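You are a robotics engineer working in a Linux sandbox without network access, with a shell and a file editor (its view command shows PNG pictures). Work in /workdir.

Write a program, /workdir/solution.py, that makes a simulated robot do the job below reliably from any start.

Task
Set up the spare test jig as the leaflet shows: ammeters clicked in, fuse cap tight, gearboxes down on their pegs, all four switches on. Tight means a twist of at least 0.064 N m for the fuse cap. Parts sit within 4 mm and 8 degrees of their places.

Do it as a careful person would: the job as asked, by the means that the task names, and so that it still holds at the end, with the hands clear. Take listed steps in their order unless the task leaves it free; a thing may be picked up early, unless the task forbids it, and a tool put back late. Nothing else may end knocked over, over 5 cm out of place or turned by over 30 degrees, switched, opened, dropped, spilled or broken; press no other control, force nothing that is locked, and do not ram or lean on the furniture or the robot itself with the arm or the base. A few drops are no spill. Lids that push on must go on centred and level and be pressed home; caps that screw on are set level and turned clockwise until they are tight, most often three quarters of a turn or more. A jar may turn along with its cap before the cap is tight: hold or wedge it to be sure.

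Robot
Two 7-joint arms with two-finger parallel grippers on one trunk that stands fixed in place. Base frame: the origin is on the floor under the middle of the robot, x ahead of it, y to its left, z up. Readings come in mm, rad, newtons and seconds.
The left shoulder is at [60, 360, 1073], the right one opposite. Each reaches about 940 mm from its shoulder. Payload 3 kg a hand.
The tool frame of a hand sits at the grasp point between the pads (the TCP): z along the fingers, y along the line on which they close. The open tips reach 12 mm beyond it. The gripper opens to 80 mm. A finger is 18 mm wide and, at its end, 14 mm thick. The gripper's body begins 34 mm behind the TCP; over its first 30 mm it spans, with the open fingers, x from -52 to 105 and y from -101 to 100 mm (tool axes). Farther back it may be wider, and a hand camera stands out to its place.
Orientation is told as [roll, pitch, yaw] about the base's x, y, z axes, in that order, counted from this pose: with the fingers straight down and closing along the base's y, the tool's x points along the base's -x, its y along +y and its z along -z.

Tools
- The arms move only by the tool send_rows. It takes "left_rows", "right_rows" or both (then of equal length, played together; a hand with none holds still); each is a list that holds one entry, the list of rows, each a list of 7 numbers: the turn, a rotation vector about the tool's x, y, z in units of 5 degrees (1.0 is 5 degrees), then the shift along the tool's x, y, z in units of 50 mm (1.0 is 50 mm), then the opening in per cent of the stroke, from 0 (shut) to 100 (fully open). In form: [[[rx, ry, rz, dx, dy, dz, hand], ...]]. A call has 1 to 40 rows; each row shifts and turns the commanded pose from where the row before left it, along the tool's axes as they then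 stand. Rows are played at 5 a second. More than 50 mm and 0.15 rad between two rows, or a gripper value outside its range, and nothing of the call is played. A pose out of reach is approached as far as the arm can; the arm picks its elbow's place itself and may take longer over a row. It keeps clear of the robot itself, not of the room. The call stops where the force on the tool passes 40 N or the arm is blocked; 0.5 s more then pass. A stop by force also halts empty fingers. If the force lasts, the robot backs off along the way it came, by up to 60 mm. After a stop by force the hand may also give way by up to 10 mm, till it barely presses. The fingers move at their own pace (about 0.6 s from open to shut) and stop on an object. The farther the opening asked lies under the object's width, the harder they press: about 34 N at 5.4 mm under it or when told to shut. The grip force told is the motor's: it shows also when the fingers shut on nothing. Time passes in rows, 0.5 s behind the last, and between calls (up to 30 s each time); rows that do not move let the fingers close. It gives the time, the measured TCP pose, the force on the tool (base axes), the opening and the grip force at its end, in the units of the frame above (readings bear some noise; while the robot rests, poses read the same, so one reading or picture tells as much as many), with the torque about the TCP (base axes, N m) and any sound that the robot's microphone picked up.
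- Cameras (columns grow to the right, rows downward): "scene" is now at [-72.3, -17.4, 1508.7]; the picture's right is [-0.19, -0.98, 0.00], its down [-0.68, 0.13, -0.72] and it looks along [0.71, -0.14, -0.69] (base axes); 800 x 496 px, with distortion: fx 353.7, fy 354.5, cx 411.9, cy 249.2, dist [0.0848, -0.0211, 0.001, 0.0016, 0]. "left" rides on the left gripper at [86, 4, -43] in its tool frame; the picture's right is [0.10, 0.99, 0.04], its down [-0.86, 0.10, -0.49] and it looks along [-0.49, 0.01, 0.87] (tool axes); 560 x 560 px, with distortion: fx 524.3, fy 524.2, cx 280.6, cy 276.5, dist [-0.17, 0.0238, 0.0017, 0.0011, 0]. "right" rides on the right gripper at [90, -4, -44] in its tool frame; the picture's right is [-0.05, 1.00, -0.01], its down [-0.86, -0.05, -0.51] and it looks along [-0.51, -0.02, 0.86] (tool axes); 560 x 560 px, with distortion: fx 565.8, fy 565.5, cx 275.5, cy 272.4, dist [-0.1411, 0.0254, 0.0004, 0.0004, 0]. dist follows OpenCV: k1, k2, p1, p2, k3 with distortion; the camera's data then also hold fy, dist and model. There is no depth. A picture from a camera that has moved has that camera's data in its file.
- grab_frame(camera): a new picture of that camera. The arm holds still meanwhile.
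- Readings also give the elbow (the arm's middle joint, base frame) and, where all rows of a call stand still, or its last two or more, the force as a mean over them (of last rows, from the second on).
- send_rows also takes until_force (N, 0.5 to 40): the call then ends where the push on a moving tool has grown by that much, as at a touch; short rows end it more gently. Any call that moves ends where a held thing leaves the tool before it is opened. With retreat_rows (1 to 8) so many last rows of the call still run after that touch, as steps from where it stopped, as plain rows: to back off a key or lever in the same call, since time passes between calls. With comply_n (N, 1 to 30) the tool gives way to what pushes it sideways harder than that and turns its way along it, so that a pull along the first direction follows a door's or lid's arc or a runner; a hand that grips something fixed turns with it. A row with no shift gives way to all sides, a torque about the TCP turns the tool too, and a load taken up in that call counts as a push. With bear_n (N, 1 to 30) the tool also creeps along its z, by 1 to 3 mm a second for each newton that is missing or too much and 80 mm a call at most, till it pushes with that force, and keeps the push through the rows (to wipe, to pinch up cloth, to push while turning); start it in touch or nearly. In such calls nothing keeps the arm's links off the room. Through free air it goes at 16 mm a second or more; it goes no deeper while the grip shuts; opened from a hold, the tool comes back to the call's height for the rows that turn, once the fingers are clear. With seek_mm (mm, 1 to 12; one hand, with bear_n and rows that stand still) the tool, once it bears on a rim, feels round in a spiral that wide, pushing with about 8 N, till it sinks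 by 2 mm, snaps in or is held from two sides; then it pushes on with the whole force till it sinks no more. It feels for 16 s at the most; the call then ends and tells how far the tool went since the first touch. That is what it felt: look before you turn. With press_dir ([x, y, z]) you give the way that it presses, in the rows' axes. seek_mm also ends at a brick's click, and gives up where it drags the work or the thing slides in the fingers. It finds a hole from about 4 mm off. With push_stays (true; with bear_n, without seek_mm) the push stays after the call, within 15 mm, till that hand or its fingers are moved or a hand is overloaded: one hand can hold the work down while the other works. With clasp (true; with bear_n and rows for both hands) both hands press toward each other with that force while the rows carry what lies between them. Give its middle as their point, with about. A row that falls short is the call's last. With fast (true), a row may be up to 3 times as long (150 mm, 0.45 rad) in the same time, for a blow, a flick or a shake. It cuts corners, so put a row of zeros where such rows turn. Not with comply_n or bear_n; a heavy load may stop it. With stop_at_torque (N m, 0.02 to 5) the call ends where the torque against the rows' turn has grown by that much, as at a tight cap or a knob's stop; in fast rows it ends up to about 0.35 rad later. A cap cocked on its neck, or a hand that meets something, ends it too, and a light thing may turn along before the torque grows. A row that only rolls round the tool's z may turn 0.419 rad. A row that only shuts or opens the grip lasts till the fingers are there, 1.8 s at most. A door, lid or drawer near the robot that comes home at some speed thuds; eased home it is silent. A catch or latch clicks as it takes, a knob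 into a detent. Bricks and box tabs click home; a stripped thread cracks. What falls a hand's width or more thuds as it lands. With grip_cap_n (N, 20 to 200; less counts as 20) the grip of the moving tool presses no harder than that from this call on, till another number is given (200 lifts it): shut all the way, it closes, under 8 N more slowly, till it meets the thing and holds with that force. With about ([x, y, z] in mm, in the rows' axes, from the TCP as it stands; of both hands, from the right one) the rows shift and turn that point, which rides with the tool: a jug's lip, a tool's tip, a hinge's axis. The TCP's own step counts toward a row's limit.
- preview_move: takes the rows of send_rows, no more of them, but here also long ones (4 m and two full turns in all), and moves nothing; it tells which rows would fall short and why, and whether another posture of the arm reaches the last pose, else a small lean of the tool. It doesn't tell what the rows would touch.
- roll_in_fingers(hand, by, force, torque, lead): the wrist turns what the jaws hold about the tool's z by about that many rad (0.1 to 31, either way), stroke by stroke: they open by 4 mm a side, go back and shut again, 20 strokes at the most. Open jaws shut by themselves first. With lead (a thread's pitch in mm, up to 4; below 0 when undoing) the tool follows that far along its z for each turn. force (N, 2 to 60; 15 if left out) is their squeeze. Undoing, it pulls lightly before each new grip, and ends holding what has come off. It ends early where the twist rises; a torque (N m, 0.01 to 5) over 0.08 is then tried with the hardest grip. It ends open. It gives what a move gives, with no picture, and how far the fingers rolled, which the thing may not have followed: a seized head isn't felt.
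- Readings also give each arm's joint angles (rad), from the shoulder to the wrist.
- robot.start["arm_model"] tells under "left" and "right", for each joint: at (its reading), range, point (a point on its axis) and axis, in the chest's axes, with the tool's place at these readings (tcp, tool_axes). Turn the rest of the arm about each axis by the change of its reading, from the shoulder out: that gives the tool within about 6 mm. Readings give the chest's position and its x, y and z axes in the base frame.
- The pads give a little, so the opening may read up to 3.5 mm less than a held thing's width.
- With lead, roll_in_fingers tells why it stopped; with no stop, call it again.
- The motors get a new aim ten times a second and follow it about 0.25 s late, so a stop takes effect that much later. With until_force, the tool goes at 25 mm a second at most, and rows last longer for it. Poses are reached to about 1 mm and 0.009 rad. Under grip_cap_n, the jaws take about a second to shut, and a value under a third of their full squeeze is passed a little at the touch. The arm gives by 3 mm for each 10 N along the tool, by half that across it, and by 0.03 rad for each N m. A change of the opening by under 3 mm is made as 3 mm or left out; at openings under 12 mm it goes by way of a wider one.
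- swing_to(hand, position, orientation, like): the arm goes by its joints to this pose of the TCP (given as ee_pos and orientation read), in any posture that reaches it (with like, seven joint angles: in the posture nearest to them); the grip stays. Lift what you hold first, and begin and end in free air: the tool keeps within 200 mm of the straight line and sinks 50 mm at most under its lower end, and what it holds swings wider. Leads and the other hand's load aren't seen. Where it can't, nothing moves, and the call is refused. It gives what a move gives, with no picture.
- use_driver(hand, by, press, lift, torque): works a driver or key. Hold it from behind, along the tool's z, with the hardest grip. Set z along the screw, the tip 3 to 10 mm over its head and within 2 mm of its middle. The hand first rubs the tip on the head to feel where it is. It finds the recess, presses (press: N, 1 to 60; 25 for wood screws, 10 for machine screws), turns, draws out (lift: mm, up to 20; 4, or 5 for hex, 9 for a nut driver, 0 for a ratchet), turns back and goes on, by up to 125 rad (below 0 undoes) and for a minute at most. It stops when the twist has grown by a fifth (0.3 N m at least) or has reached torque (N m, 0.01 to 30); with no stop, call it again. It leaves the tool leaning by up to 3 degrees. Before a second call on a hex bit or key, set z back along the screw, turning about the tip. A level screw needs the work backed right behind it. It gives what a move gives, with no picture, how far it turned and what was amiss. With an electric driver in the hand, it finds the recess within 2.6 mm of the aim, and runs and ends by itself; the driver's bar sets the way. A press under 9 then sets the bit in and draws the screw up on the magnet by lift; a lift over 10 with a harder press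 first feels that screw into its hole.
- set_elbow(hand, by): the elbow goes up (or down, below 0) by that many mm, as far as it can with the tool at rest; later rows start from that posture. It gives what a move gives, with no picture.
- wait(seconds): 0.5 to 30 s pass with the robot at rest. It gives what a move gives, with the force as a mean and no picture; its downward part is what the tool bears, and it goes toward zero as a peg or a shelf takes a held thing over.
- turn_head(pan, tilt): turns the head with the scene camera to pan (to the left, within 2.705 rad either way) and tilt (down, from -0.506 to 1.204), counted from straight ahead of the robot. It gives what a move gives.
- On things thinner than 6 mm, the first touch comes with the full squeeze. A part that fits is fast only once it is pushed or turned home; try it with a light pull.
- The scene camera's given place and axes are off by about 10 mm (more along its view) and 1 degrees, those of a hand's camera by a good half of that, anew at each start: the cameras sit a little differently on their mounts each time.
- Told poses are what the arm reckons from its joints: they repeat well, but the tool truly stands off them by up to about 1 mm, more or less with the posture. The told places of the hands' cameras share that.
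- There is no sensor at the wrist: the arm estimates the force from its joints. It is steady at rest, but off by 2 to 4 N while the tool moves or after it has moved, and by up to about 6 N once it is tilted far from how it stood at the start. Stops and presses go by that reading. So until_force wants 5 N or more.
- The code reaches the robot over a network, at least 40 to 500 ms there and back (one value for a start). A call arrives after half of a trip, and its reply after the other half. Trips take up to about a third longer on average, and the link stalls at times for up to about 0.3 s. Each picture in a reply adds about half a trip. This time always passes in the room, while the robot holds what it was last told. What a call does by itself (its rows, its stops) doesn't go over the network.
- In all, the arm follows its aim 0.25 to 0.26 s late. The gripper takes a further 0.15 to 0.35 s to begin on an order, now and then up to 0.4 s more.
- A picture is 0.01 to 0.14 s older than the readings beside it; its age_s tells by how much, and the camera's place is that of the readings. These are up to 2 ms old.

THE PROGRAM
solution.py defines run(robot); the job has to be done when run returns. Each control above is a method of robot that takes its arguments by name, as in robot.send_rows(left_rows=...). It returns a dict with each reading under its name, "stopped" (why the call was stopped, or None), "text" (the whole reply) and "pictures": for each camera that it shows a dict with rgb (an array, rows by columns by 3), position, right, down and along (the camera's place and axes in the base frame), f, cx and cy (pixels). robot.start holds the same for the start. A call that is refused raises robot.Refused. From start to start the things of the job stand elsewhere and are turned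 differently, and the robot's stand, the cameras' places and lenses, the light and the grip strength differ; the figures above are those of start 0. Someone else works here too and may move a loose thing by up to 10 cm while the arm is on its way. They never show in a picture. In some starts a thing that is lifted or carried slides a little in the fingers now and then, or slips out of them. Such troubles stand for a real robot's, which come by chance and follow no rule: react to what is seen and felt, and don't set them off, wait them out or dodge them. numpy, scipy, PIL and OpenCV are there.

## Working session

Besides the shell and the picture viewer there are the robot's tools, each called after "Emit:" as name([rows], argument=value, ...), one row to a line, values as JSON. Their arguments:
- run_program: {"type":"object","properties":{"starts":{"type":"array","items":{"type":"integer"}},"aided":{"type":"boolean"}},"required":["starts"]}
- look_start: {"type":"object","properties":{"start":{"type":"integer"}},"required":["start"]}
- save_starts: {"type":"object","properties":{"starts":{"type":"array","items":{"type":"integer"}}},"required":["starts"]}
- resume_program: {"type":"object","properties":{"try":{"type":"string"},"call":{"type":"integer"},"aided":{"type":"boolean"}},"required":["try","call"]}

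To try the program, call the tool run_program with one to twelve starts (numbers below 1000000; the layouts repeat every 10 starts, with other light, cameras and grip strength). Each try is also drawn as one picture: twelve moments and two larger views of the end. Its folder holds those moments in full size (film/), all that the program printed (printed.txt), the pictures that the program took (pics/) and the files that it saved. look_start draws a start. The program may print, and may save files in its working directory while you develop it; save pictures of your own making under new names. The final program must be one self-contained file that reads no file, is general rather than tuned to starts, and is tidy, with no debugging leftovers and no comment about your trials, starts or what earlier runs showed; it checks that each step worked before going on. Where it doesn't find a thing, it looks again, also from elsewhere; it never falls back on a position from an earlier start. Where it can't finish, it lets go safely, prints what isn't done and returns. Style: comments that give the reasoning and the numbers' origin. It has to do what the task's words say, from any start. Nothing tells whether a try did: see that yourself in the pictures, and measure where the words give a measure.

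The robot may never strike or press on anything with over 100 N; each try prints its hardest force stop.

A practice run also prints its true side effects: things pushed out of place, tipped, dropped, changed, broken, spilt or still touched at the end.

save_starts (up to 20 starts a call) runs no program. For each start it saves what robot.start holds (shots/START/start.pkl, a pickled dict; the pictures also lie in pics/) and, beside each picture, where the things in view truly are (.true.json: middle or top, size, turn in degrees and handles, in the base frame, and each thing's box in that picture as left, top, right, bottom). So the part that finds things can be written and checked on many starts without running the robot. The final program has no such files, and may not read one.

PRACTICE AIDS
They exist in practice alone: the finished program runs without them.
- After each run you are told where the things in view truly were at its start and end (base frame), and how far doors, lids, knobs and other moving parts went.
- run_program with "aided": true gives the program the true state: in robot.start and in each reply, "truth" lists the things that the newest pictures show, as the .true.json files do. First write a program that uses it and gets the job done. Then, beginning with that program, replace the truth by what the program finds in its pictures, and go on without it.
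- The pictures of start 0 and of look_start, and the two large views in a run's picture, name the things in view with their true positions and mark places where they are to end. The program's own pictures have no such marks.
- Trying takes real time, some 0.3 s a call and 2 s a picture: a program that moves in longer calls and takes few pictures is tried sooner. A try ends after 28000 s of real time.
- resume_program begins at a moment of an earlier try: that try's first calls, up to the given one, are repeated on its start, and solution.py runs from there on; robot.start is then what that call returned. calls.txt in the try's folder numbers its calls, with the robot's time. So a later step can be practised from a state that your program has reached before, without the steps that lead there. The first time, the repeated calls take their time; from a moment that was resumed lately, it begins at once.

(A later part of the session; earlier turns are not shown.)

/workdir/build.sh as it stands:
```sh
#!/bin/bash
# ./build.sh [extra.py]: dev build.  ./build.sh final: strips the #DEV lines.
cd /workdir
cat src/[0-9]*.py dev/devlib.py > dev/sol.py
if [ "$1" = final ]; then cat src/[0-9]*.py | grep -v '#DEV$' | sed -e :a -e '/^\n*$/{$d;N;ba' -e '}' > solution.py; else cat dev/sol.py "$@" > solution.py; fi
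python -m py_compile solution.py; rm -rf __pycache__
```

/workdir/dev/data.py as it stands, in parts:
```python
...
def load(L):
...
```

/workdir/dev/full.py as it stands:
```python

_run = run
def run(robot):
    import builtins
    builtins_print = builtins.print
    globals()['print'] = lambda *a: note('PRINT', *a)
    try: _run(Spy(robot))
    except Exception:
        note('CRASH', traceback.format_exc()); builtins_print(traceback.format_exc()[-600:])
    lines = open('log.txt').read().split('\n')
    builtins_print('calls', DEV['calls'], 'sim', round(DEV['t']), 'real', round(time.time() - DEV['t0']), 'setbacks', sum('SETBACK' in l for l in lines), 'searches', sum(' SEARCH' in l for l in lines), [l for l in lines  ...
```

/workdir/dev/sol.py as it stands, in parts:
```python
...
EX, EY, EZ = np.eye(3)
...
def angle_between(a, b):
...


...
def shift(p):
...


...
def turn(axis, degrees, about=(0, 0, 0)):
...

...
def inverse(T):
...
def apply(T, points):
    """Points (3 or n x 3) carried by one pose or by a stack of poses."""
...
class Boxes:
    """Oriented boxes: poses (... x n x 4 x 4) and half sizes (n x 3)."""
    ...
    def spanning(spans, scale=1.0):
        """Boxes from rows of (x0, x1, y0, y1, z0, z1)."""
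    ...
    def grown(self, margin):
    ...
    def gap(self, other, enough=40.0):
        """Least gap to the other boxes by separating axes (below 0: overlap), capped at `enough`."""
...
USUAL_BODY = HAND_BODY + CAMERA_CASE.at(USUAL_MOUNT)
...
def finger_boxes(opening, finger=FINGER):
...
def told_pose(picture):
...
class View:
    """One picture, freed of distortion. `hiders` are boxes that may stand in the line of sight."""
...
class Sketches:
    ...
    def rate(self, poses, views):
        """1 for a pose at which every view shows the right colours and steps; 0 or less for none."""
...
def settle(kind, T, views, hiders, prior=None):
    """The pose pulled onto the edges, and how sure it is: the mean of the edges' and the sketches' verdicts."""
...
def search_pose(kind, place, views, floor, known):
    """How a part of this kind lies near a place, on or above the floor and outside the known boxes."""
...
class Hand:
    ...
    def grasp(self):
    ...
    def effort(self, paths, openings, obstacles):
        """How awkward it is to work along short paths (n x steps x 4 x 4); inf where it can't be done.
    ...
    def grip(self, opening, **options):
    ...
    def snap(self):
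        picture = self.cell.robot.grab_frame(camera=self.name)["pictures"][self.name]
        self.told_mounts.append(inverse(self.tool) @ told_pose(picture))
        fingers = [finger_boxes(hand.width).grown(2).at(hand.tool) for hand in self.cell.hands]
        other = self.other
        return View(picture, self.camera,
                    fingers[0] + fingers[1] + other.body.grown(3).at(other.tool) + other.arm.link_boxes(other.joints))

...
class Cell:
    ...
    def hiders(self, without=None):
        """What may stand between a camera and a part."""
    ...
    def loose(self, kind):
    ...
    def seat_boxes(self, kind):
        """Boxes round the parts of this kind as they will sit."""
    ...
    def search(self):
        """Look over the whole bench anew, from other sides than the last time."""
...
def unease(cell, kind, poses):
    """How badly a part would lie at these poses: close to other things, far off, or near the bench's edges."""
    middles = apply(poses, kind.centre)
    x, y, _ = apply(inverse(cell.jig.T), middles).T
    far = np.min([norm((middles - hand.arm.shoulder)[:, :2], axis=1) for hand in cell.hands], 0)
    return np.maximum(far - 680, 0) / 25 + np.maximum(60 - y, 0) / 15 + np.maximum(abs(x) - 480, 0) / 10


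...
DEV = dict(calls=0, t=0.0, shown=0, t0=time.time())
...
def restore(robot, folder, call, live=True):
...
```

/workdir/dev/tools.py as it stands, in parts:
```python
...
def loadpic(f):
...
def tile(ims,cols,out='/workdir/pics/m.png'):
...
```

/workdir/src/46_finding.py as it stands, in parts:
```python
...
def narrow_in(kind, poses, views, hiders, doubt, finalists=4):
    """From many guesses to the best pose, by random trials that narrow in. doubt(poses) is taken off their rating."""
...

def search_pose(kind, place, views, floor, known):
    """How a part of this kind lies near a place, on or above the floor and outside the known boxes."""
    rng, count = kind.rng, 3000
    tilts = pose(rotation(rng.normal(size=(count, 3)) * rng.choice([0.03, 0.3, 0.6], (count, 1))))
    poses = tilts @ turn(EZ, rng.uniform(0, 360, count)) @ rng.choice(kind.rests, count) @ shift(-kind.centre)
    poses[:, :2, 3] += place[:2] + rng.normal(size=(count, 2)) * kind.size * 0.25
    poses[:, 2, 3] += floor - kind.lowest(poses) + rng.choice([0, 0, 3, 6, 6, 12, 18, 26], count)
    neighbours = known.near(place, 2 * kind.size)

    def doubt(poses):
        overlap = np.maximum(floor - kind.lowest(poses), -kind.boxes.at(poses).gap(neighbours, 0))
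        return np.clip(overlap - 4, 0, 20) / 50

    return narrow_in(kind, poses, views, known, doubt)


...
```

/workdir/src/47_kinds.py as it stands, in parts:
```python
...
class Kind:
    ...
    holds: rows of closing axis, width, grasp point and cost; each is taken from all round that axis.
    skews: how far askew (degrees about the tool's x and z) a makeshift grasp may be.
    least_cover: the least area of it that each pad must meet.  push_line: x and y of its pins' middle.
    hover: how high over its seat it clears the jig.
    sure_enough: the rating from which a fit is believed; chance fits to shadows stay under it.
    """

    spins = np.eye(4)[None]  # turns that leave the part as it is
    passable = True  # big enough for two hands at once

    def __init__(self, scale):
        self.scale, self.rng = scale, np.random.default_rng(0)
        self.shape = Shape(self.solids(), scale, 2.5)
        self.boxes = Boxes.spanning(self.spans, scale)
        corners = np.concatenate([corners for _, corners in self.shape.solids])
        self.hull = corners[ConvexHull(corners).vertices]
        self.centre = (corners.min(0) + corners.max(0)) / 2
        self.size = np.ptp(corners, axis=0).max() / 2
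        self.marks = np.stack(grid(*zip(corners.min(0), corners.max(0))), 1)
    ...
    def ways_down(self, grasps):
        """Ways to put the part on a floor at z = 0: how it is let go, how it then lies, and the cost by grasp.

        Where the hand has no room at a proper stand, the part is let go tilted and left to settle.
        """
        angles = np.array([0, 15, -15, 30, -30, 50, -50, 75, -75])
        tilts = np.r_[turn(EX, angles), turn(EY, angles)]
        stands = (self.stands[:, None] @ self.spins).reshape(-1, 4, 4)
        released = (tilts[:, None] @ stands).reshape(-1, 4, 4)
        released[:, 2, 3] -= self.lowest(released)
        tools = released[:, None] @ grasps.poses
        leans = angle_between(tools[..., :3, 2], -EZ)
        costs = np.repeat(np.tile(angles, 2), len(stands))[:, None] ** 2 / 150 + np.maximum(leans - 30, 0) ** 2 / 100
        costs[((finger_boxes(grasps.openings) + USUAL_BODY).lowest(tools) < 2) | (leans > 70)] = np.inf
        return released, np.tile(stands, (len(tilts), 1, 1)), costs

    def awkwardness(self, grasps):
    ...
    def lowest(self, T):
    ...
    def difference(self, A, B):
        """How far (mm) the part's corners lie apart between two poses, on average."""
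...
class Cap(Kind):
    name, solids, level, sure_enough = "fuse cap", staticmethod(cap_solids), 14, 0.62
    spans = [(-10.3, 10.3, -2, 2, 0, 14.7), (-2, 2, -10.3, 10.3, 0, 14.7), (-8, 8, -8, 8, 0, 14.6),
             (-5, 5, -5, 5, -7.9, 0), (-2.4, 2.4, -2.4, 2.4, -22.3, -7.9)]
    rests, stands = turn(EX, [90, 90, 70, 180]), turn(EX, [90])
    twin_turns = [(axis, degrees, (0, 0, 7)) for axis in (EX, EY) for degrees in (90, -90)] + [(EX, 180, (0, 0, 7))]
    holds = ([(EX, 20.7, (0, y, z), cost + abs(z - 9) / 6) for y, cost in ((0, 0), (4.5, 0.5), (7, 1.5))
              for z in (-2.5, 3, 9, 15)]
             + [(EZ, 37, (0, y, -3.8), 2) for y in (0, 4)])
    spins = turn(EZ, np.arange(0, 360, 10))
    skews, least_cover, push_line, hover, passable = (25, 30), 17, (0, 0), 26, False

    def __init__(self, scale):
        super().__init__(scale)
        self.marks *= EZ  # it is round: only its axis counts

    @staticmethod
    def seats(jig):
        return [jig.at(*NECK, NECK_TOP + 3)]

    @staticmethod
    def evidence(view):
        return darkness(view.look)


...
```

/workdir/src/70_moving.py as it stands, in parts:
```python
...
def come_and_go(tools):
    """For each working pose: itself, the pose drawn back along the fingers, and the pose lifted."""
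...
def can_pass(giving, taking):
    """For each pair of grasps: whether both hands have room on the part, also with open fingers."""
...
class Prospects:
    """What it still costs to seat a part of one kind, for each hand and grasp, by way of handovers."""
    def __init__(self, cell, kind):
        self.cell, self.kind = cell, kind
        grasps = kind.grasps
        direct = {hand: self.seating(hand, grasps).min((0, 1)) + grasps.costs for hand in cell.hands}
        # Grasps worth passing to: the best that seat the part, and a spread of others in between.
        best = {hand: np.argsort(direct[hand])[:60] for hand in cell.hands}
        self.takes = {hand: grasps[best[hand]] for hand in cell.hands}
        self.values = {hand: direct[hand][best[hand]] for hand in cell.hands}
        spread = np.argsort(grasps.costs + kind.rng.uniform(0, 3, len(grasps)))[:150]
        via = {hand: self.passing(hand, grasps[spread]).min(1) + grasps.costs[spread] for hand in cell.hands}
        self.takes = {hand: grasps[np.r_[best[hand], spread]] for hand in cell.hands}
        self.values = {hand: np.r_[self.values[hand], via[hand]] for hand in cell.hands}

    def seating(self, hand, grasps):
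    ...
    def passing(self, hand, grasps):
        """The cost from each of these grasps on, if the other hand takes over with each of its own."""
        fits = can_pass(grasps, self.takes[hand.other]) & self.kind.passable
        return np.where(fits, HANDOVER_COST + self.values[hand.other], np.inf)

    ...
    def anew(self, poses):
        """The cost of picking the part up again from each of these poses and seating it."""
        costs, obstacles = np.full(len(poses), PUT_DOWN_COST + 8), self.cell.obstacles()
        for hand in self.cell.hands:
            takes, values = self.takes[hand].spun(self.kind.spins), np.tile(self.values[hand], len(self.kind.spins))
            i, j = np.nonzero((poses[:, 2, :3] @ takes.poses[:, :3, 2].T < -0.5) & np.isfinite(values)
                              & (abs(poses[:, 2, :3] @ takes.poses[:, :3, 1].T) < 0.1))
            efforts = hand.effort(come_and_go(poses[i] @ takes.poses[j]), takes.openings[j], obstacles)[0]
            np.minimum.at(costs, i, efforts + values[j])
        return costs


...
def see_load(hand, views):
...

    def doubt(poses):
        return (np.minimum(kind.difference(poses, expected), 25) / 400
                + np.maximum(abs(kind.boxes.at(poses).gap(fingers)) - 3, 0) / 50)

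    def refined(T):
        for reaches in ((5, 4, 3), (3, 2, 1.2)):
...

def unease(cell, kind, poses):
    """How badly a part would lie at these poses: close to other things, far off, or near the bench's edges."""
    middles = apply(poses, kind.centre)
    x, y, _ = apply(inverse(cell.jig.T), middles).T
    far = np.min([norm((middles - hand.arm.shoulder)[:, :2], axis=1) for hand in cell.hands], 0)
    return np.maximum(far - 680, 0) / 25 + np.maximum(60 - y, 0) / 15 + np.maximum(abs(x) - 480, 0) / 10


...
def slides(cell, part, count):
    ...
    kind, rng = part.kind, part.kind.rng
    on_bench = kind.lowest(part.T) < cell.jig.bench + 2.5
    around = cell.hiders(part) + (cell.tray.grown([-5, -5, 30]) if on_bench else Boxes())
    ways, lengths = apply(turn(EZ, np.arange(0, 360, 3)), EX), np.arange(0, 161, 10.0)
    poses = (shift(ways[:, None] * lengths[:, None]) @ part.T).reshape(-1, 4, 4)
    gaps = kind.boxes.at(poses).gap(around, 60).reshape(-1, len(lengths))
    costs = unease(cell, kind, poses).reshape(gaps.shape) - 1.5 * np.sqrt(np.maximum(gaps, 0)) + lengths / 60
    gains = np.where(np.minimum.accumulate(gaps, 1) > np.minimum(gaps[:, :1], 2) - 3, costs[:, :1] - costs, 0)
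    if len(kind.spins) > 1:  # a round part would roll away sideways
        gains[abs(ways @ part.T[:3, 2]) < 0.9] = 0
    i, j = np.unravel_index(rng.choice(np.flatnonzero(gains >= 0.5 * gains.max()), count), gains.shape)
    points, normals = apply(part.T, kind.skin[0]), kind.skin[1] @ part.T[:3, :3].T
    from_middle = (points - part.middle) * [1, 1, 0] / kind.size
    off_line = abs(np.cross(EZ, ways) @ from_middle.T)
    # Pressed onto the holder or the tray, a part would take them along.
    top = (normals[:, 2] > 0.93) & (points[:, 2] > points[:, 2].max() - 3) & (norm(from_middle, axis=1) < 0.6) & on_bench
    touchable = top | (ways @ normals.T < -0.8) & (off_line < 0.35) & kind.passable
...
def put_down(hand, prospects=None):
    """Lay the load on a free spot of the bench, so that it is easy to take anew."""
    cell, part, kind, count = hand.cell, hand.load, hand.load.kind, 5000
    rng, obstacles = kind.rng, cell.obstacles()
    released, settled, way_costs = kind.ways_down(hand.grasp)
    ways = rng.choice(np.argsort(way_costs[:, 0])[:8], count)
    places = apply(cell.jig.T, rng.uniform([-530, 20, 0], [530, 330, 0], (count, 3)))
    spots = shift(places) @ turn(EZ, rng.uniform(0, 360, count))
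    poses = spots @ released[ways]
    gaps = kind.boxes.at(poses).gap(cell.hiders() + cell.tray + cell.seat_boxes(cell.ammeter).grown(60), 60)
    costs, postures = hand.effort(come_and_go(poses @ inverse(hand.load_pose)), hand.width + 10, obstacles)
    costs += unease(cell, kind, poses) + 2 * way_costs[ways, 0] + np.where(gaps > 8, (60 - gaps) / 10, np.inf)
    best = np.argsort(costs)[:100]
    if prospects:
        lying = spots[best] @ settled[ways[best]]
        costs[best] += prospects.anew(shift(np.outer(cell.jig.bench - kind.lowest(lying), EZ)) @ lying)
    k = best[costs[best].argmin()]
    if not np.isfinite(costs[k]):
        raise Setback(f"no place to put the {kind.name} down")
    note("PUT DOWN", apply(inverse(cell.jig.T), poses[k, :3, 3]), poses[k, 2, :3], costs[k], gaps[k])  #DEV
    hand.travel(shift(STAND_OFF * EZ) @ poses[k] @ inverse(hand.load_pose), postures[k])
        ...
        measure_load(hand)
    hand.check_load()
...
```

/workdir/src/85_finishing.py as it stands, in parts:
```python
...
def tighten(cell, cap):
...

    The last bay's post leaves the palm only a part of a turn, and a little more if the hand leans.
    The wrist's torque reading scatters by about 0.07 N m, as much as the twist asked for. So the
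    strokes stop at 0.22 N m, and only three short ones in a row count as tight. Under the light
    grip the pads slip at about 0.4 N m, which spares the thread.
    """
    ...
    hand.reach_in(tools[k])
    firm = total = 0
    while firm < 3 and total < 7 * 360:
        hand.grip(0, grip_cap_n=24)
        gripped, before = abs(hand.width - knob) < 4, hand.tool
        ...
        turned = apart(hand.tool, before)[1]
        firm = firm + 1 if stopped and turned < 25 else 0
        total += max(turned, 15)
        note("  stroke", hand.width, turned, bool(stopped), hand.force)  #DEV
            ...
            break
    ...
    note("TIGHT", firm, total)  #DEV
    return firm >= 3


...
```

```bash
cd /workdir/dev && ls ../runs/031_start112/pics/*.png | sed -n '4p;88p;$p'; cat > rv.py <<'EOF'
from data import *
import sys,os,warnings; warnings.simplefilter('ignore')
class R: pass
def at(run,call):
    cps=sorted(int(os.path.basename(f)[2:-4]) for f in glob.glob(f'/workdir/runs/{run}/cp*.pkl'))
    r=R(); r.start={}; return restore(r,run,max(c for c in cps if c<=call),live=False)
def vw(run,cell,call):
    g=[int(l.split()[0]) for l in open(f'/workdir/runs/{run}/calls.txt') if 'grab_frame' in l]
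    fs=sorted(glob.glob(f'/workdir/runs/{run}/pics/*.png'),key=lambda f:int(os.path.basename(f).split('_')[0]))[3:]
    f=fs[g.index(call)]; h=[h for h in cell.hands if h.name in os.path.basename(f)][0]; p=loadpic(f)
    return View(p,h.camera,finger_boxes(40).grown(6).at(told_pose(p)@inverse(h.told_mount)))
EOF
cat > t_flip.py <<'EOF'
from rv import *
run='031_start112'; cell=at(run,280); views=[vw(run,cell,c) for c in (283,285)]; kind=cell.cap; part=cell.loose(kind)[0]; H=cell.hiders(part)
for i in range(6):
    T,s=search_pose(kind,part.middle,views,cell.jig.bench,H)
    print(s.round(2),apply(inverse(cell.jig.T)@T,[0,0,7]),T[:3,2],[settle(kind,T@tw,views,H)[1].round(2) for tw in kind.twins],kind.sketches.rate(np.array([T,T@kind.twins[-1]]),views))
EOF
python t_flip.py
```

```text
../runs/031_start112/pics/003_scene.png
../runs/031_start112/pics/324_right.png
../runs/031_start112/pics/766_left.png
0.88 [536.45 144.16  10.7 ] [-0.97 -0.25  0.01] [np.float64(0.61), np.float64(0.71), np.float64(0.62), np.float64(0.55), np.float64(0.64)] [0.87 0.76]
0.9 [536.47 144.25  10.5 ] [-0.97 -0.25  0.  ] [np.float64(0.59), np.float64(0.65), np.float64(0.62), np.float64(0.57), np.float64(0.64)] [0.88 0.76]
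0.68 [535.51 146.13   7.33] [-0.43 -0.04 -0.9 ] [np.float64(0.56), np.float64(0.66), np.float64(0.56), np.float64(0.58), np.float64(0.72)] [0.81 0.81]
0.89 [536.46 144.25  10.51] [-0.97 -0.25  0.01] [np.float64(0.61), np.float64(0.71), np.float64(0.61), np.float64(0.59), np.float64(0.64)] [0.88 0.75]
0.88 [536.41 144.38  10.34] [-0.97 -0.26  0.04] [np.float64(0.62), np.float64(0.66), np.float64(0.63), np.float64(0.57), np.float64(0.64)] [0.9  0.76]
0.88 [536.46 144.27  10.46] [-0.97 -0.25  0.01] [np.float64(0.6), np.float64(0.65), np.float64(0.62), np.float64(0.57), np.float64(0.64)] [0.88 0.76]
```

```bash
cd /workdir && for f in runs/02[6-9]*/log.txt runs/031*/log.txt; do if grep -q stroke $f; then echo $f $(grep " stroke " $f | awk '{printf "%d%s ", $5, ($6=="True"?"*":"")}'); fi; done; grep -il crack runs/*/log.txt; grep -h -o "heard: [a-z ,]*" runs/031*/log.txt | sort | uniq -c; awk '/PICK fuse/{f=1} /easiest/{f=0} f' runs/031_start118/log.txt | grep -v -E "CHECKPOINT|PRINT" | cut -c1-180 | head -50
```

```text
runs/026_start105/log.txt 16* 59* 59 32* 59 59 60 59 59* 59 59 59 60 11* 38* 2* 8* 6*
runs/031_start112/log.txt 60 60 60 60 60 59 60 60 60 60 60 26* 4* 8* 28* 6* 8* 25* 29* 6* 28* 6* 3* 6*
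runs/031_start118/log.txt 60 60 60 60 59 19* 32* 60 60 60 28* 60 57* 4* 20* 5*
runs/031_start119/log.txt 60 59 59 60 19* 60 60 60 60 60 59 60 60 34* 15* 12* 4*
     12 heard: click
     16 heard: snap
245 460s PICK fuse cap [503. 80. 20.] right 24.3 4.0 [[-0.34 -0.94 0. ] [ 0.32 -0.12 0.94] [ 0. 0. -2.7 ]] 22.4 32.4
249 475s   last look 0.859 54.7 0.066
251 479s   reach None [ 0.22 0.34 -0.44] 0.313 [-2. -1.7 -0.2]
252 480s   shut 21.0 22.4 37.4 [-2. -1.7 -0.2]
253 482s options [inf] inf
253 482s PUT DOWN [514.6 101.09 17.58] [-0.81 0.3 -0.5 ] 53.4 26.9
256 497s     > send_rows ['until_force'] stopped in row 15 (right hand): the force on the tool changed by as much as was asked; the commanded pose now 
263 508s   review fuse cap [511. 102. 19.] 0.791 5.7
263 508s     searched 0.922 11.7
263 508s PICK fuse cap [506. 102. 10.] right 7.6 4.3 [[-0.94 -0.34 0. ] [ 0.34 -0.93 -0.17] [-2.59 7.11 9.73]] 22.4 32.4
266 521s   last look 0.965 47.5 0.153
268 524s   reach None [-0.76 -0.17 -0.01] 0.532 [0. 0. 0.2]
271 527s   shut 20.7 22.4 37.2 [-0.2 0.2 0.1]
272 529s options [6.25] inf
272 529s SEAT fuse cap 0 right [ 0.03 0.98 -0.17]
279 548s   load 2 0.801 0.616
284 555s     > send_rows ['until_force'] stopped in row 12 (right hand): the force on the tool changed by as much as was asked; the commanded pose now 
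284 555s   lowered [0.32 0.52 1.39] [-0.9 1. 0.2]
286 555s   load 1 0.503 1.047
286 555s     searched 0.760 0.711 29.3
292 561s   load 2 0.564 1.160
292 561s     searched 0.564 0.635 1.160
292 561s     searched 0.564 0.643 1.160
292 561s   in [ -0.76 0.31 -28.9 ] 28.9
293 567s SETBACK the fuse cap didn't go into its seat
293 567s options [9.52] inf
293 567s SEAT fuse cap 0 right [-0.13 0.98 -0.18]
299 578s   load 2 -0.012 1.762
299 578s     searched 0.731 0.608 30.5
304 588s     > send_rows ['until_force'] stopped in row 12 (right hand): the force on the tool changed by as much as was asked; the commanded pose now 
304 588s   lowered [1.26 0.23 1.73] [-2.3 0.9 -0.2]
306 588s   load 1 0.753 0.480
306 588s   in [1.02 0.49 1.65] 2.0
310 590s   SEATED fuse cap 0 2 0.668 [ 0.65 0.55 -0.03] 3.1
```

```bash
cd /workdir && cat src/10_geometry.py | sed -n '95,178p'; cat src/20_arm.py
```

```text
    def at(self, T):
        return Boxes(T[..., None, :, :] @ self.poses, self.halves)

    def grown(self, margin):
        return Boxes(self.poses, self.halves + margin)

    def lowest(self, T):
        """The height of the boxes' lowest corner when they are carried by T."""
        up = (T[..., None, 2:3, :] @ self.poses)[..., 0, :]
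        return (up[..., 3] - (abs(up[..., :3]) * self.halves).sum(-1)).min(-1)

    def distances(self, point):
        return norm(np.maximum(abs(apply(inverse(self.poses), point)) - self.halves, 0), axis=1)

    def contain(self, points):
        flat, inside = np.float32(points.reshape(-1, 3).T), False
        for T, half in zip(np.float32(inverse(self.poses)), np.float32(self.halves)):
            inside = inside | (abs(T[:3, :3] @ flat + T[:3, 3:]) < half[:, None]).all(0)
        return inside.reshape(points.shape[:-1])

    def near(self, point, distance):
        keep = self.distances(point) < distance
        return Boxes(self.poses[keep], self.halves[keep])

    def without(self, point):
        """All boxes but those that hold the point."""
        keep = self.distances(point) > 0
        return Boxes(self.poses[keep], self.halves[keep])

    def __add__(self, other):
        lead = np.broadcast_shapes(self.poses.shape[:-3], other.poses.shape[:-3])
        both = [np.broadcast_to(b.poses, lead + b.poses.shape[-3:]) for b in (self, other)]
        return Boxes(np.concatenate(both, -3), np.concatenate([self.halves, other.halves]))

    def screen(self, eye, points):
        """Which points lie in or behind a box, seen from the eye."""
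        hidden = np.zeros(len(points), bool)
        if not len(points):
            return hidden
        rays, to_boxes = points - eye, self.poses[:, :3, 3] - eye
        middle, distances, radii = unit(rays.mean(0)), norm(to_boxes, axis=1), norm(self.halves, axis=1)
        cone = angle_between(rays, middle).max() + np.degrees(np.arcsin(np.minimum(radii / distances, 1)))
        near = (distances < radii) | (angle_between(to_boxes, middle) < cone)
        for T, half in zip(self.poses[near], self.halves[near, :, None]):
            origin, steps = ((eye - T[:3, 3]) @ T[:3, :3])[:, None], T[:3, :3].T @ rays.T + 1e-9
            a, b = (-half - origin) / steps, (half - origin) / steps
            enter, leave = np.minimum(a, b).max(0), np.maximum(a, b).min(0)
            hidden |= (enter < leave) & (enter < 1) & (enter > 0)
        return hidden

    def gap(self, other, enough=40.0):
        """Least gap to the other boxes by separating axes (below 0: overlap), capped at `enough`."""
        lead = np.broadcast_shapes(self.poses.shape[:-3], other.poses.shape[:-3])
        count = int(np.prod(lead))
        out = np.full(count, float(enough))
        if count and len(self.halves) and len(other.halves):
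            A, B = (np.broadcast_to(b.poses, lead + b.poses.shape[-3:]).reshape(count, -1, 4, 4)
                    for b in (self, other))
            radii = norm(self.halves, axis=1)
            for j, b in enumerate(other.halves):
                centres = (A[:, :, :3, 3] - B[:, j, None, :3, 3]) @ B[:, j, :3, :3]
                outside = norm(np.maximum(abs(centres) - b, 0), axis=-1)
                k, i = np.nonzero(outside - radii < np.maximum(out, 0)[:, None])
                if len(k):
                    R = np.swapaxes(B[k, j, :3, :3], 1, 2) @ A[k, i, :3, :3]
                    np.minimum.at(out, k, self._separation(R, centres[k, i], self.halves[i], b))
        return out.reshape(lead)

    @staticmethod
    def _separation(R, t, a, b):
        """Boxes of half sizes a at (R, t) against the box b at the origin."""
        size = abs(R)
        best = np.maximum((abs(t) - b - (size * a[:, None]).sum(2)).max(1),
                          (abs((t[:, :, None] * R).sum(1)) - a - b @ size).max(1))
        m, n = [1, 2, 0], [2, 0, 1]
        for i, (j, k) in enumerate(zip(m, n)):
            room = (abs(t[:, k, None] * R[:, j] - t[:, j, None] * R[:, k]) - b[j] * size[:, k] - b[k] * size[:, j]
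                    - a[:, m] * size[:, i][:, n] - a[:, n] * size[:, i][:, m])
            length = np.hypot(R[:, j], R[:, k])
            best = np.maximum(best, np.where(length > 0.05, room / np.maximum(length, 0.05), -np.inf).max(1))
        return best


# ---------------------------------------------------------------------------
# Arms: kinematics and shape.
# ---------------------------------------------------------------------------

# Links with all joints at zero, from robot.start["arm_model"].
UPPER_ARM = np.array([82.5, 0, 316])
FOREARM = np.array([-82.5, 0, 384])
WRIST_TO_TCP = np.array([-88.0, 0, 207])
STRETCH = norm(UPPER_ARM) + norm(FOREARM)
TOOL_DOWN = np.diag([-1.0, 1, -1])  # the tool's axes at roll = pitch = yaw = 0
STROKE = 80.0

# The last link and the round wrist joint (z along the tool, x toward the joint), and the forearm from that joint on.
WRIST_LINKS = Boxes.spanning([(-44, 44, -44, 44, -290, -140), (40, 138, -55, 55, -237, -177), (40, 118, -55, 55, -257, -157)])
FOREARM_LINK = Boxes.spanning([(-95, 95, -50, 50, -25, 400)])
# The hand in tool axes, from the task's figures and from pictures of one hand taken by the other:
# palm (front and rear half), the box on its back, the camera's stalk, and the flange.
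HAND_BODY = Boxes.spanning([(-20, 20, -101, 101, -64, -34), (-27, 27, -104, 104, -120, -64),
                            (-52, -18, -17, 17, -84, -39), (20, 90, -9, 9, -102, -64),
                            (-45, 52, -88, 88, -145, -105)])
CAMERA_CASE = Boxes.spanning([(-15, 15, -15, 15, -33, 0)])  # in the camera's own axes
USUAL_MOUNT = frame([-0.5, 0, 0.87], EY, [88, 0, -44])  # for planning; each start's own is read from its pictures
USUAL_BODY = HAND_BODY + CAMERA_CASE.at(USUAL_MOUNT)
# Each finger, when shut: a tip 14 mm thick, and a shank that steps out to 26 mm.
FINGER = Boxes.spanning([(-9, 9, 0, 14, -8, 11.5), (-10, 10, 2, 20, -15, -8), (-11, 11, 6, 26, -36, -15)])
TIP_TRACK = Boxes.spanning([(-9, 9, 0, 14, -60, 11.5)])  # what a tip sweeps on its way in
# The pad's middle, 16 x 18 mm, and spots spread evenly over it.
PAD_AREA, PAD_SPOTS = 16 * 18, np.array([(k * 0.618 % 1 * 16 - 8, 0, (k + 0.5) * 18 / 48 - 8) for k in range(48)])


def finger_boxes(opening, finger=FINGER):
    aside = shift(np.multiply.outer(opening, EY / 2))
    return finger.at(aside) + finger.at(turn(EZ, 180) @ aside)


def axis_rotation(axis, angle):
    R = np.zeros(np.shape(angle) + (3, 3))
    i, j = (axis + 1) % 3, (axis + 2) % 3
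    R[..., axis, axis] = 1
    R[..., i, i] = R[..., j, j] = np.cos(angle)
    R[..., j, i] = np.sin(angle)
    R[..., i, j] = -R[..., j, i]
    return R


class Kinematics:
    """Joints turn about z, y, z, y, z, y, z in turn; the left arm's z joints count the other way."""

    def __init__(self, model, chest):
        self.shoulder = np.add(model["point"][0], chest)
        self.side = np.sign(self.shoulder[1])
        self.signs = np.where(np.arange(7) % 2, 1, model["axis"][0][2]).round()
        self.low, self.high = np.array(model["range"]).T

    def forward(self, q):
        """Tool pose, elbow and wrist point for joint angles (... x 7)."""
        a = np.moveaxis(np.asarray(q) * self.signs, -1, 0)
        R = axis_rotation(2, a[0]) @ axis_rotation(1, a[1]) @ axis_rotation(2, a[2])
        elbow = self.shoulder + R @ UPPER_ARM
        R = R @ axis_rotation(1, a[3])
        wrist = elbow + R @ FOREARM
        R = R @ axis_rotation(2, a[4]) @ axis_rotation(1, a[5])
        return pose(R @ axis_rotation(2, a[6]), wrist + R @ WRIST_TO_TCP), elbow, wrist

    def link_boxes(self, q):
        T, elbow, wrist = self.forward(q)
        wrist_frame = frame(T[..., :3, 2], wrist - T[..., :3, 3], T[..., :3, 3])
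        forearm_frame = frame(elbow - wrist, wrist_frame[..., :3, 1], wrist)
        return WRIST_LINKS.at(wrist_frame) + FOREARM_LINK.at(forearm_frame)

    def slack(self, T):
        """How far (mm) the arm stays from its full stretch at these poses, at best."""
        x, y, z = np.moveaxis(apply(inverse(T), self.shoulder), -1, 0)
        return STRETCH - np.hypot(np.hypot(x, y) + WRIST_TO_TCP[0], z + WRIST_TO_TCP[2])

    def solve(self, T, near=None, pull=0.15):
        """The easiest posture for each pose (n x 4 x 4) and its strain; inf where there is none.

        The last joint is sampled, and the other six follow in closed form. Strain grows near the
        joint limits, near full stretch and with a low or inward elbow; about 3 is comfortable.
        """
        T = np.asarray(T).reshape(-1, 4, 4)
        best, strain = np.zeros((len(T), 7)), np.full(len(T), np.inf)
        last = np.linspace(self.low[6] + 0.06, self.high[6] - 0.06, 64) * self.signs[6]
        to_shoulder = ((self.shoulder - T[:, :3, 3])[:, None] @ T[:, :3, :3])[:, 0]
        u = np.einsum("kij,nj->nki", axis_rotation(2, last), to_shoulder) + WRIST_TO_TCP
        span = norm(u, axis=-1)
        a, b = norm(UPPER_ARM), norm(FOREARM)
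        straight = np.arctan2(UPPER_ARM[0], UPPER_ARM[2]) - np.arctan2(FOREARM[0], FOREARM[2])
        q4 = straight + np.arccos(np.clip((span ** 2 - a * a - b * b) / (2 * a * b), -1, 1))
        vx = -(UPPER_ARM[0] * np.cos(q4) - UPPER_ARM[2] * np.sin(q4) + FOREARM[0])
        vz = -(UPPER_ARM[0] * np.sin(q4) + UPPER_ARM[2] * np.cos(q4) + FOREARM[2])
        ratio = vz / np.hypot(u[..., 0], u[..., 2])
        n, k = (np.tile(i, 2) for i in np.nonzero((span < STRETCH - 2) & (abs(ratio) < 1)))
        if not len(n):
            return best, strain
        u, q4, span, q7 = u[n, k], q4[n, k], span[n, k], last[k]
        branch = np.repeat([1, -1], len(n) // 2)
        q6 = np.arctan2(-u[:, 0], u[:, 2]) + branch * np.arccos(ratio[n, k])
        q5 = np.arctan2(0, vx[n, k]) - np.arctan2(u[:, 1], u[:, 0] * np.cos(q6) + u[:, 2] * np.sin(q6))
        R = (T[n, :3, :3] @ axis_rotation(2, -q7) @ axis_rotation(1, -q6) @ axis_rotation(2, -q5)
             @ axis_rotation(1, -q4))
        elbow = R @ UPPER_ARM
        base = ((np.maximum(260 - elbow[:, 2], 0) / 150) ** 2 + 40 / (STRETCH - span + 2)
                + (np.maximum(-self.side * elbow[:, 1] - 0.6 * np.maximum(elbow[:, 0], 0) - 60, 0) / 50) ** 2)
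        base[elbow[:, 2] < -110] = np.inf
        for flip in (1, -1):
            q = np.stack([np.arctan2(flip * R[:, 1, 2], flip * R[:, 0, 2]),
                          flip * np.arccos(np.clip(R[:, 2, 2], -1, 1)),
                          np.arctan2(flip * R[:, 2, 1], -flip * R[:, 2, 0]), q4, q5, q6, q7], 1) * self.signs
            q[:, :6] = (q[:, :6] + np.pi) % (2 * np.pi) - np.pi
            margin = np.minimum(q - self.low, self.high - q)
            cost = base + (0.25 / np.maximum(margin, 0.01)).sum(1) + q ** 2 @ [0.15, 0, 0.15, 0, 0.4, 0, 0]
            if near is not None:
                cost += pull * ((q - np.broadcast_to(near, best.shape)[n]) ** 2).sum(1)
            cost[margin.min(1) < 0.05] = np.inf
            np.minimum.at(strain, n, cost)
            won = np.isfinite(cost) & (cost == strain[n])
            best[n[won]] = q[won]
        return best, strain

    def strain(self, T):
        return self.solve(T)[1].reshape(np.shape(T)[:-2])
```

```bash
cd /workdir && python - <<'EOF'
def sub(p, a, b):
    s=open(p).read(); assert s.count(a)==1, (p, a, s.count(a)); open(p,'w').write(s.replace(a,b))
p='src/47_kinds.py'
sub(p,'''        """Ways to put the part on a floor at z = 0: how it is let go, how it then lies, and the cost by grasp.

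        Where the hand has no room at a proper stand, the part is let go tilted and left to settle.
        """
        angles = np.array([0, 15, -15, 30, -30, 50, -50, 75, -75])
        tilts = np.r_[turn(EX, angles), turn(EY, angles)]
        stands = (self.stands[:, None] @ self.spins).reshape(-1, 4, 4)
        released = (tilts[:, None] @ stands).reshape(-1, 4, 4)
        released[:, 2, 3] -= self.lowest(released)
        tools = released[:, None] @ grasps.poses
        leans = angle_between(tools[..., :3, 2], -EZ)
        costs = np.repeat(np.tile(angles, 2), len(stands))[:, None] ** 2 / 150 + np.maximum(leans - 30, 0) ** 2 / 100
        costs[((finger_boxes(grasps.openings) + USUAL_BODY).lowest(tools) < 2) | (leans > 70)] = np.inf
        return released, np.tile(stands, (len(tilts), 1, 1)), costs
''','''        """Ways to put the part on a floor at z = 0: how it then lies, and by grasp the tool's pose and a cost.

        Where the hand has no room at a proper stand, the part is let go tilted, or just over the floor.
        """
        angles = np.array([0, 15, -15, 30, -30, 50, -50, 75, -75])
        tilts = np.r_[turn(EX, angles), turn(EY, angles)]
        stands = (self.stands[:, None] @ self.spins).reshape(-1, 4, 4)
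        released = (tilts[:, None] @ stands).reshape(-1, 4, 4)
        released[:, 2, 3] -= self.lowest(released)
        tools = released[:, None] @ grasps.poses
        drops = np.maximum(2 - np.minimum(finger_boxes(grasps.openings).lowest(tools), USUAL_BODY.lowest(tools) - 6), 0)
        tools[..., 2, 3] += drops
        costs = (np.repeat(np.tile(angles, 2), len(stands))[:, None] ** 2 / 150 + drops + drops ** 2 / 4
                 + np.maximum(angle_between(tools[..., :3, 2], -EZ) - 30, 0) ** 2 / 100)
        return np.tile(released[:len(stands)], (len(tilts), 1, 1)), tools, costs
''')
sub(p,'''    passable = True  # big enough for two hands at once
''','''    passable = True  # big enough for two hands at once
    roll = 0  # how far (mm) it may roll when it is let go
''')
sub(p,"skews, least_cover, push_line, hover, passable = (25, 30), 17, (0, 0), 26, False","skews, least_cover, push_line, hover, passable, roll = (25, 30), 17, (0, 0), 26, False, 35")
p='src/70_moving.py'
sub(p,'''        spread = np.argsort(grasps.costs + kind.rng.uniform(0, 3, len(grasps)))[:150]
        via = {hand: self.passing(hand, grasps[spread]).min(1) + grasps.costs[spread] for hand in cell.hands}
        self.takes = {hand: grasps[np.r_[best[hand], spread]] for hand in cell.hands}
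        self.values = {hand: np.r_[self.values[hand], via[hand]] for hand in cell.hands}
''','''        spread = np.argsort(grasps.costs + kind.rng.uniform(0, 3, len(grasps)))[:150 if kind.passable else None]
        via = {hand: self.passing(hand, grasps[spread]).min(1) + grasps.costs[spread] for hand in cell.hands}
        self.takes = {hand: grasps[np.r_[best[hand], spread]] for hand in cell.hands}
        self.values = {hand: np.r_[self.values[hand], np.minimum(via[hand], direct[hand][spread])] for hand in cell.hands}
''')
sub(p,"        fits = can_pass(grasps, self.takes[hand.other]) & self.kind.passable\n",
      "        fits = can_pass(grasps, self.takes[hand.other]) if self.kind.passable else np.zeros((len(grasps), 1), bool)\n")
sub(p,'''                              & (abs(poses[:, 2, :3] @ takes.poses[:, :3, 1].T) < 0.1))
''','''                              & (abs(poses[:, 2, :3] @ takes.poses[:, :3, 1].T) < 0.1)
                              & (poses[:, 2] @ takes.poses[:, :, 3].T > self.cell.jig.bench + 13))
''')
sub(p,'''def unease(cell, kind, poses):
    """How badly a part would lie at these poses: close to other things, far off, or near the bench's edges."""
''','''def unease(cell, kind, poses):
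    """How badly a part would lie at these poses: far off, or near the bench's edges."""
''')
sub(p,"    if len(kind.spins) > 1:  # a round part would roll away sideways","    if kind.roll:  # it would roll away sideways")
a='''    released, settled, way_costs = kind.ways_down(hand.grasp)'''
s=open(p).read(); i=s.index(a); j=s.index("    k = best[costs[best].argmin()]")
s=s[:i]+'''    stands, tools, way_costs = kind.ways_down(hand.grasp)
    ways = rng.choice(np.argsort(way_costs[:, 0])[:8], count)
    places = apply(cell.jig.T, rng.uniform([-540, 20, 0], [540, 330, 0], (count, 3)))
    spots = shift(places) @ turn(EZ, rng.uniform(0, 360, count))
    poses, lying = spots @ tools[ways, 0] @ hand.load_pose, spots @ stands[ways]
    rolled = shift(np.multiply.outer([0, -kind.roll, kind.roll], np.cross(lying[:, :3, 2], EZ))) @ poses
    gaps = kind.boxes.at(rolled).gap(cell.hiders() + cell.tray + cell.seat_boxes(cell.ammeter).grown(60), 50)
    costs, postures = hand.effort(come_and_go(spots @ tools[ways, 0]), hand.width + 10, obstacles)
    costs += (unease(cell, kind, rolled).max(0) + (50 - gaps.mean(0)) ** 2 / 200 + np.where(gaps[0] > 5, 0, np.inf)
              + 2 * way_costs[ways, 0])
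    best = np.argsort(costs)[:60]
    if prospects:
        costs[best] += prospects.anew(lying[best])
'''+s[j:]
s=s.replace("costs[k], gaps[k])  #DEV","costs[k], gaps[:, k])  #DEV")
open(p,'w').write(s)
sub(p,'''
    def doubt(poses):
        return (np.minimum(kind.difference(poses, expected), 25) / 400
                + np.maximum(abs(kind.boxes.at(poses).gap(fingers)) - 3, 0) / 50)
''','''    pinch = Boxes.spanning([(-8, 8, -1, 1, -9, 11)]).at(tool)

    def doubt(poses):
        boxes = kind.boxes.at(poses)
        return (np.minimum(kind.difference(poses, expected), 25) / 400
                + np.maximum(abs(boxes.gap(fingers)) - 3, 0) / 50 + np.maximum(boxes.gap(pinch), 0) / 12)
''')
p='src/46_finding.py'
sub(p,'''def search_pose(kind, place, views, floor, known):
    """How a part of this kind lies near a place, on or above the floor and outside the known boxes."""''','''def search_pose(kind, place, views, floor, known, again=True):
    """How a part of this kind lies near a place, on or above the floor and outside the known boxes.

    Guesses are thin far from the place, so a find out there is made the middle of a second search.
    """''')
sub(p,'''    return narrow_in(kind, poses, views, known, doubt)
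''','''    fit = narrow_in(kind, poses, views, known, doubt)
    middle = apply(fit[0], kind.centre)
    if again and 0.4 < fit[1] < 0.8 and norm((middle - place)[:2]) > 0.3 * kind.size:
        return max(fit, search_pose(kind, middle, views, floor, known, False), key=lambda fit: fit[1])
    return fit
''')
p='src/85_finishing.py'
sub(p,'''    The wrist's torque reading scatters by about 0.07 N m, as much as the twist asked for. So the
    strokes stop at 0.22 N m, and only three short ones in a row count as tight. Under the light
    grip the pads slip at about 0.4 N m, which spares the thread.''','''    The wrist's torque reading scatters by about 0.07 N m, as much as the twist asked for. So the
    strokes stop at 0.22 N m, and only four in a row that stop short count as tight. Under the light
    grip the pads slip soon after that, which spares the thread; it firms up if no stop comes.''')
sub(p,'''    firm = total = 0
    while firm < 3 and total < 7 * 360:
        hand.grip(0, grip_cap_n=24)''','''    firm, total, cut_short = False, 0, []
    while not firm and total < 7 * 360:
        hand.grip(0, grip_cap_n=24 if total < 3 * 360 else 34)''')
sub(p,"        firm = firm + 1 if stopped and turned < 25 else 0\n","        cut_short = cut_short[-3:] + [turned] if stopped else []\n        firm = len(cut_short) == 4 and sum(cut_short) < 100\n")
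sub(p,"    return firm >= 3\n","    return firm\n")
EOF
./build.sh dev/full.py; cd dev; python t_flip.py | cut -c1-70; cat > t_down.py <<'EOF'
from rv import *
class Stop(Exception): pass
for run,c in (('031_start110',302),('031_start110',336),('031_start112',267),('031_start118',253)):
    cell=at(run,c); h=cell.carrier
    def tr(*a): raise Stop
    h.travel=tr
    t=time.time(); P=Prospects(cell,h.load.kind); t1=time.time()-t
    for i in range(2):
        t=time.time()
        try: put_down(h,P)
        except Stop: pass
        print('   ',run,round(t1,1),round(time.time()-t,1))
EOF
OMP_NUM_THREADS=1 python t_down.py
```

```text
0.88 [536.45 144.16  10.7 ] [-0.97 -0.25  0.01] [np.float64(0.61), np.
0.9 [536.47 144.25  10.5 ] [-0.97 -0.25  0.  ] [np.float64(0.59), np.f
0.9 [536.5  144.29  10.42] [-0.97 -0.25  0.  ] [np.float64(0.6), np.fl
0.88 [536.41 144.38  10.34] [-0.97 -0.26  0.04] [np.float64(0.62), np.
0.88 [536.46 144.27  10.46] [-0.97 -0.25  0.01] [np.float64(0.6), np.f
0.9 [536.46 144.25  10.52] [-0.97 -0.25  0.01] [np.float64(0.61), np.fTraceback (most recent call last):
  File "/workdir/dev/t_down.py", line 10, in <module>
    try: put_down(h,P)
         ~~~~~~~~^^^^^
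  File "/workdir/dev/sol.py", line 2158, in put_down
    costs += (unease(cell, kind, rolled).max(0) + (50 - gaps.mean(0)) ** 2 / 200 + np.where(gaps[0] > 5, 0, np.inf)
              ~~~~~~^^^^^^^^^^^^^^^^^^^^
  File "/workdir/dev/sol.py", line 2002, in unease
    return np.maximum(far - 680, 0) / 25 + np.maximum(60 - y, 0) / 15 + np.maximum(abs(x) - 480, 0) / 10
           ~~~~~~~~~~~~~~~~~~~~~~~~~~~~~~^~~~~~~~~~~~~~~~~~~~~~~~~~~~
ValueError: operands could not be broadcast together with shapes (3,3) (5000,3) 
```

```bash
cd /workdir && cat > dev/ed.py <<'EOF'
def sub(p, a, b):
    p='/workdir/src/'+[f for f in __import__('os').listdir('/workdir/src') if f.startswith(str(p))][0]
    s=open(p).read(); assert s.count(a)==1, (p, a, s.count(a)); open(p,'w').write(s.replace(a,b))
EOF
cd dev; python - <<'EOF'
from ed import sub
sub(70,'''    x, y, _ = apply(inverse(cell.jig.T), middles).T
    far = np.min([norm((middles - hand.arm.shoulder)[:, :2], axis=1) for hand in cell.hands], 0)''','''    x, y, _ = np.moveaxis(apply(inverse(cell.jig.T), middles), -1, 0)
    far = np.min([norm((middles - hand.arm.shoulder)[..., :2], axis=-1) for hand in cell.hands], 0)''')
EOF
cd ..; ./build.sh dev/full.py; cd dev; OMP_NUM_THREADS=1 python t_down.py
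```

```text
302 0s PUT DOWN [522.21 139.43 10.17] [0.17 0.98 0. ] 16.3 [39.63 39.34 39.93]
    031_start110 5.8 1.9
302 0s PUT DOWN [524.57 62.23 10.17] [0.17 0.98 0. ] 17.2 [43.39 50. 24.04]
    031_start110 5.8 1.9
336 0s PUT DOWN [522.21 139.43 10.18] [ 0.17 0.98 -0. ] 17.2 [39.63 39.34 39.93]
    031_start110 5.6 1.7
336 0s PUT DOWN [524.57 62.23 10.18] [ 0.17 0.98 -0. ] 18.1 [43.39 50. 24.04]
    031_start110 5.6 1.7
267 0s PUT DOWN [537.55 131.73 10.83] [0.94 0.34 0. ] 16.2 [43.97 47.34 40.61]
    031_start112 6.5 1.9
267 0s PUT DOWN [531.19 137.04 10.85] [0.87 0.5 0. ] 16.5 [37.82 35.73 39.92]
    031_start112 6.5 1.9
253 0s PUT DOWN [531.41 67.12 17.58] [-0.81 0.3 -0.5 ] 33.1 [39.85 28.22 50. ]
    031_start118 6.0 1.5
253 0s PUT DOWN [521.51 87.12 17.58] [-0.81 0.3 -0.5 ] 33.2 [30.62 35.26 25.42]
    031_start118 6.0 1.8
```

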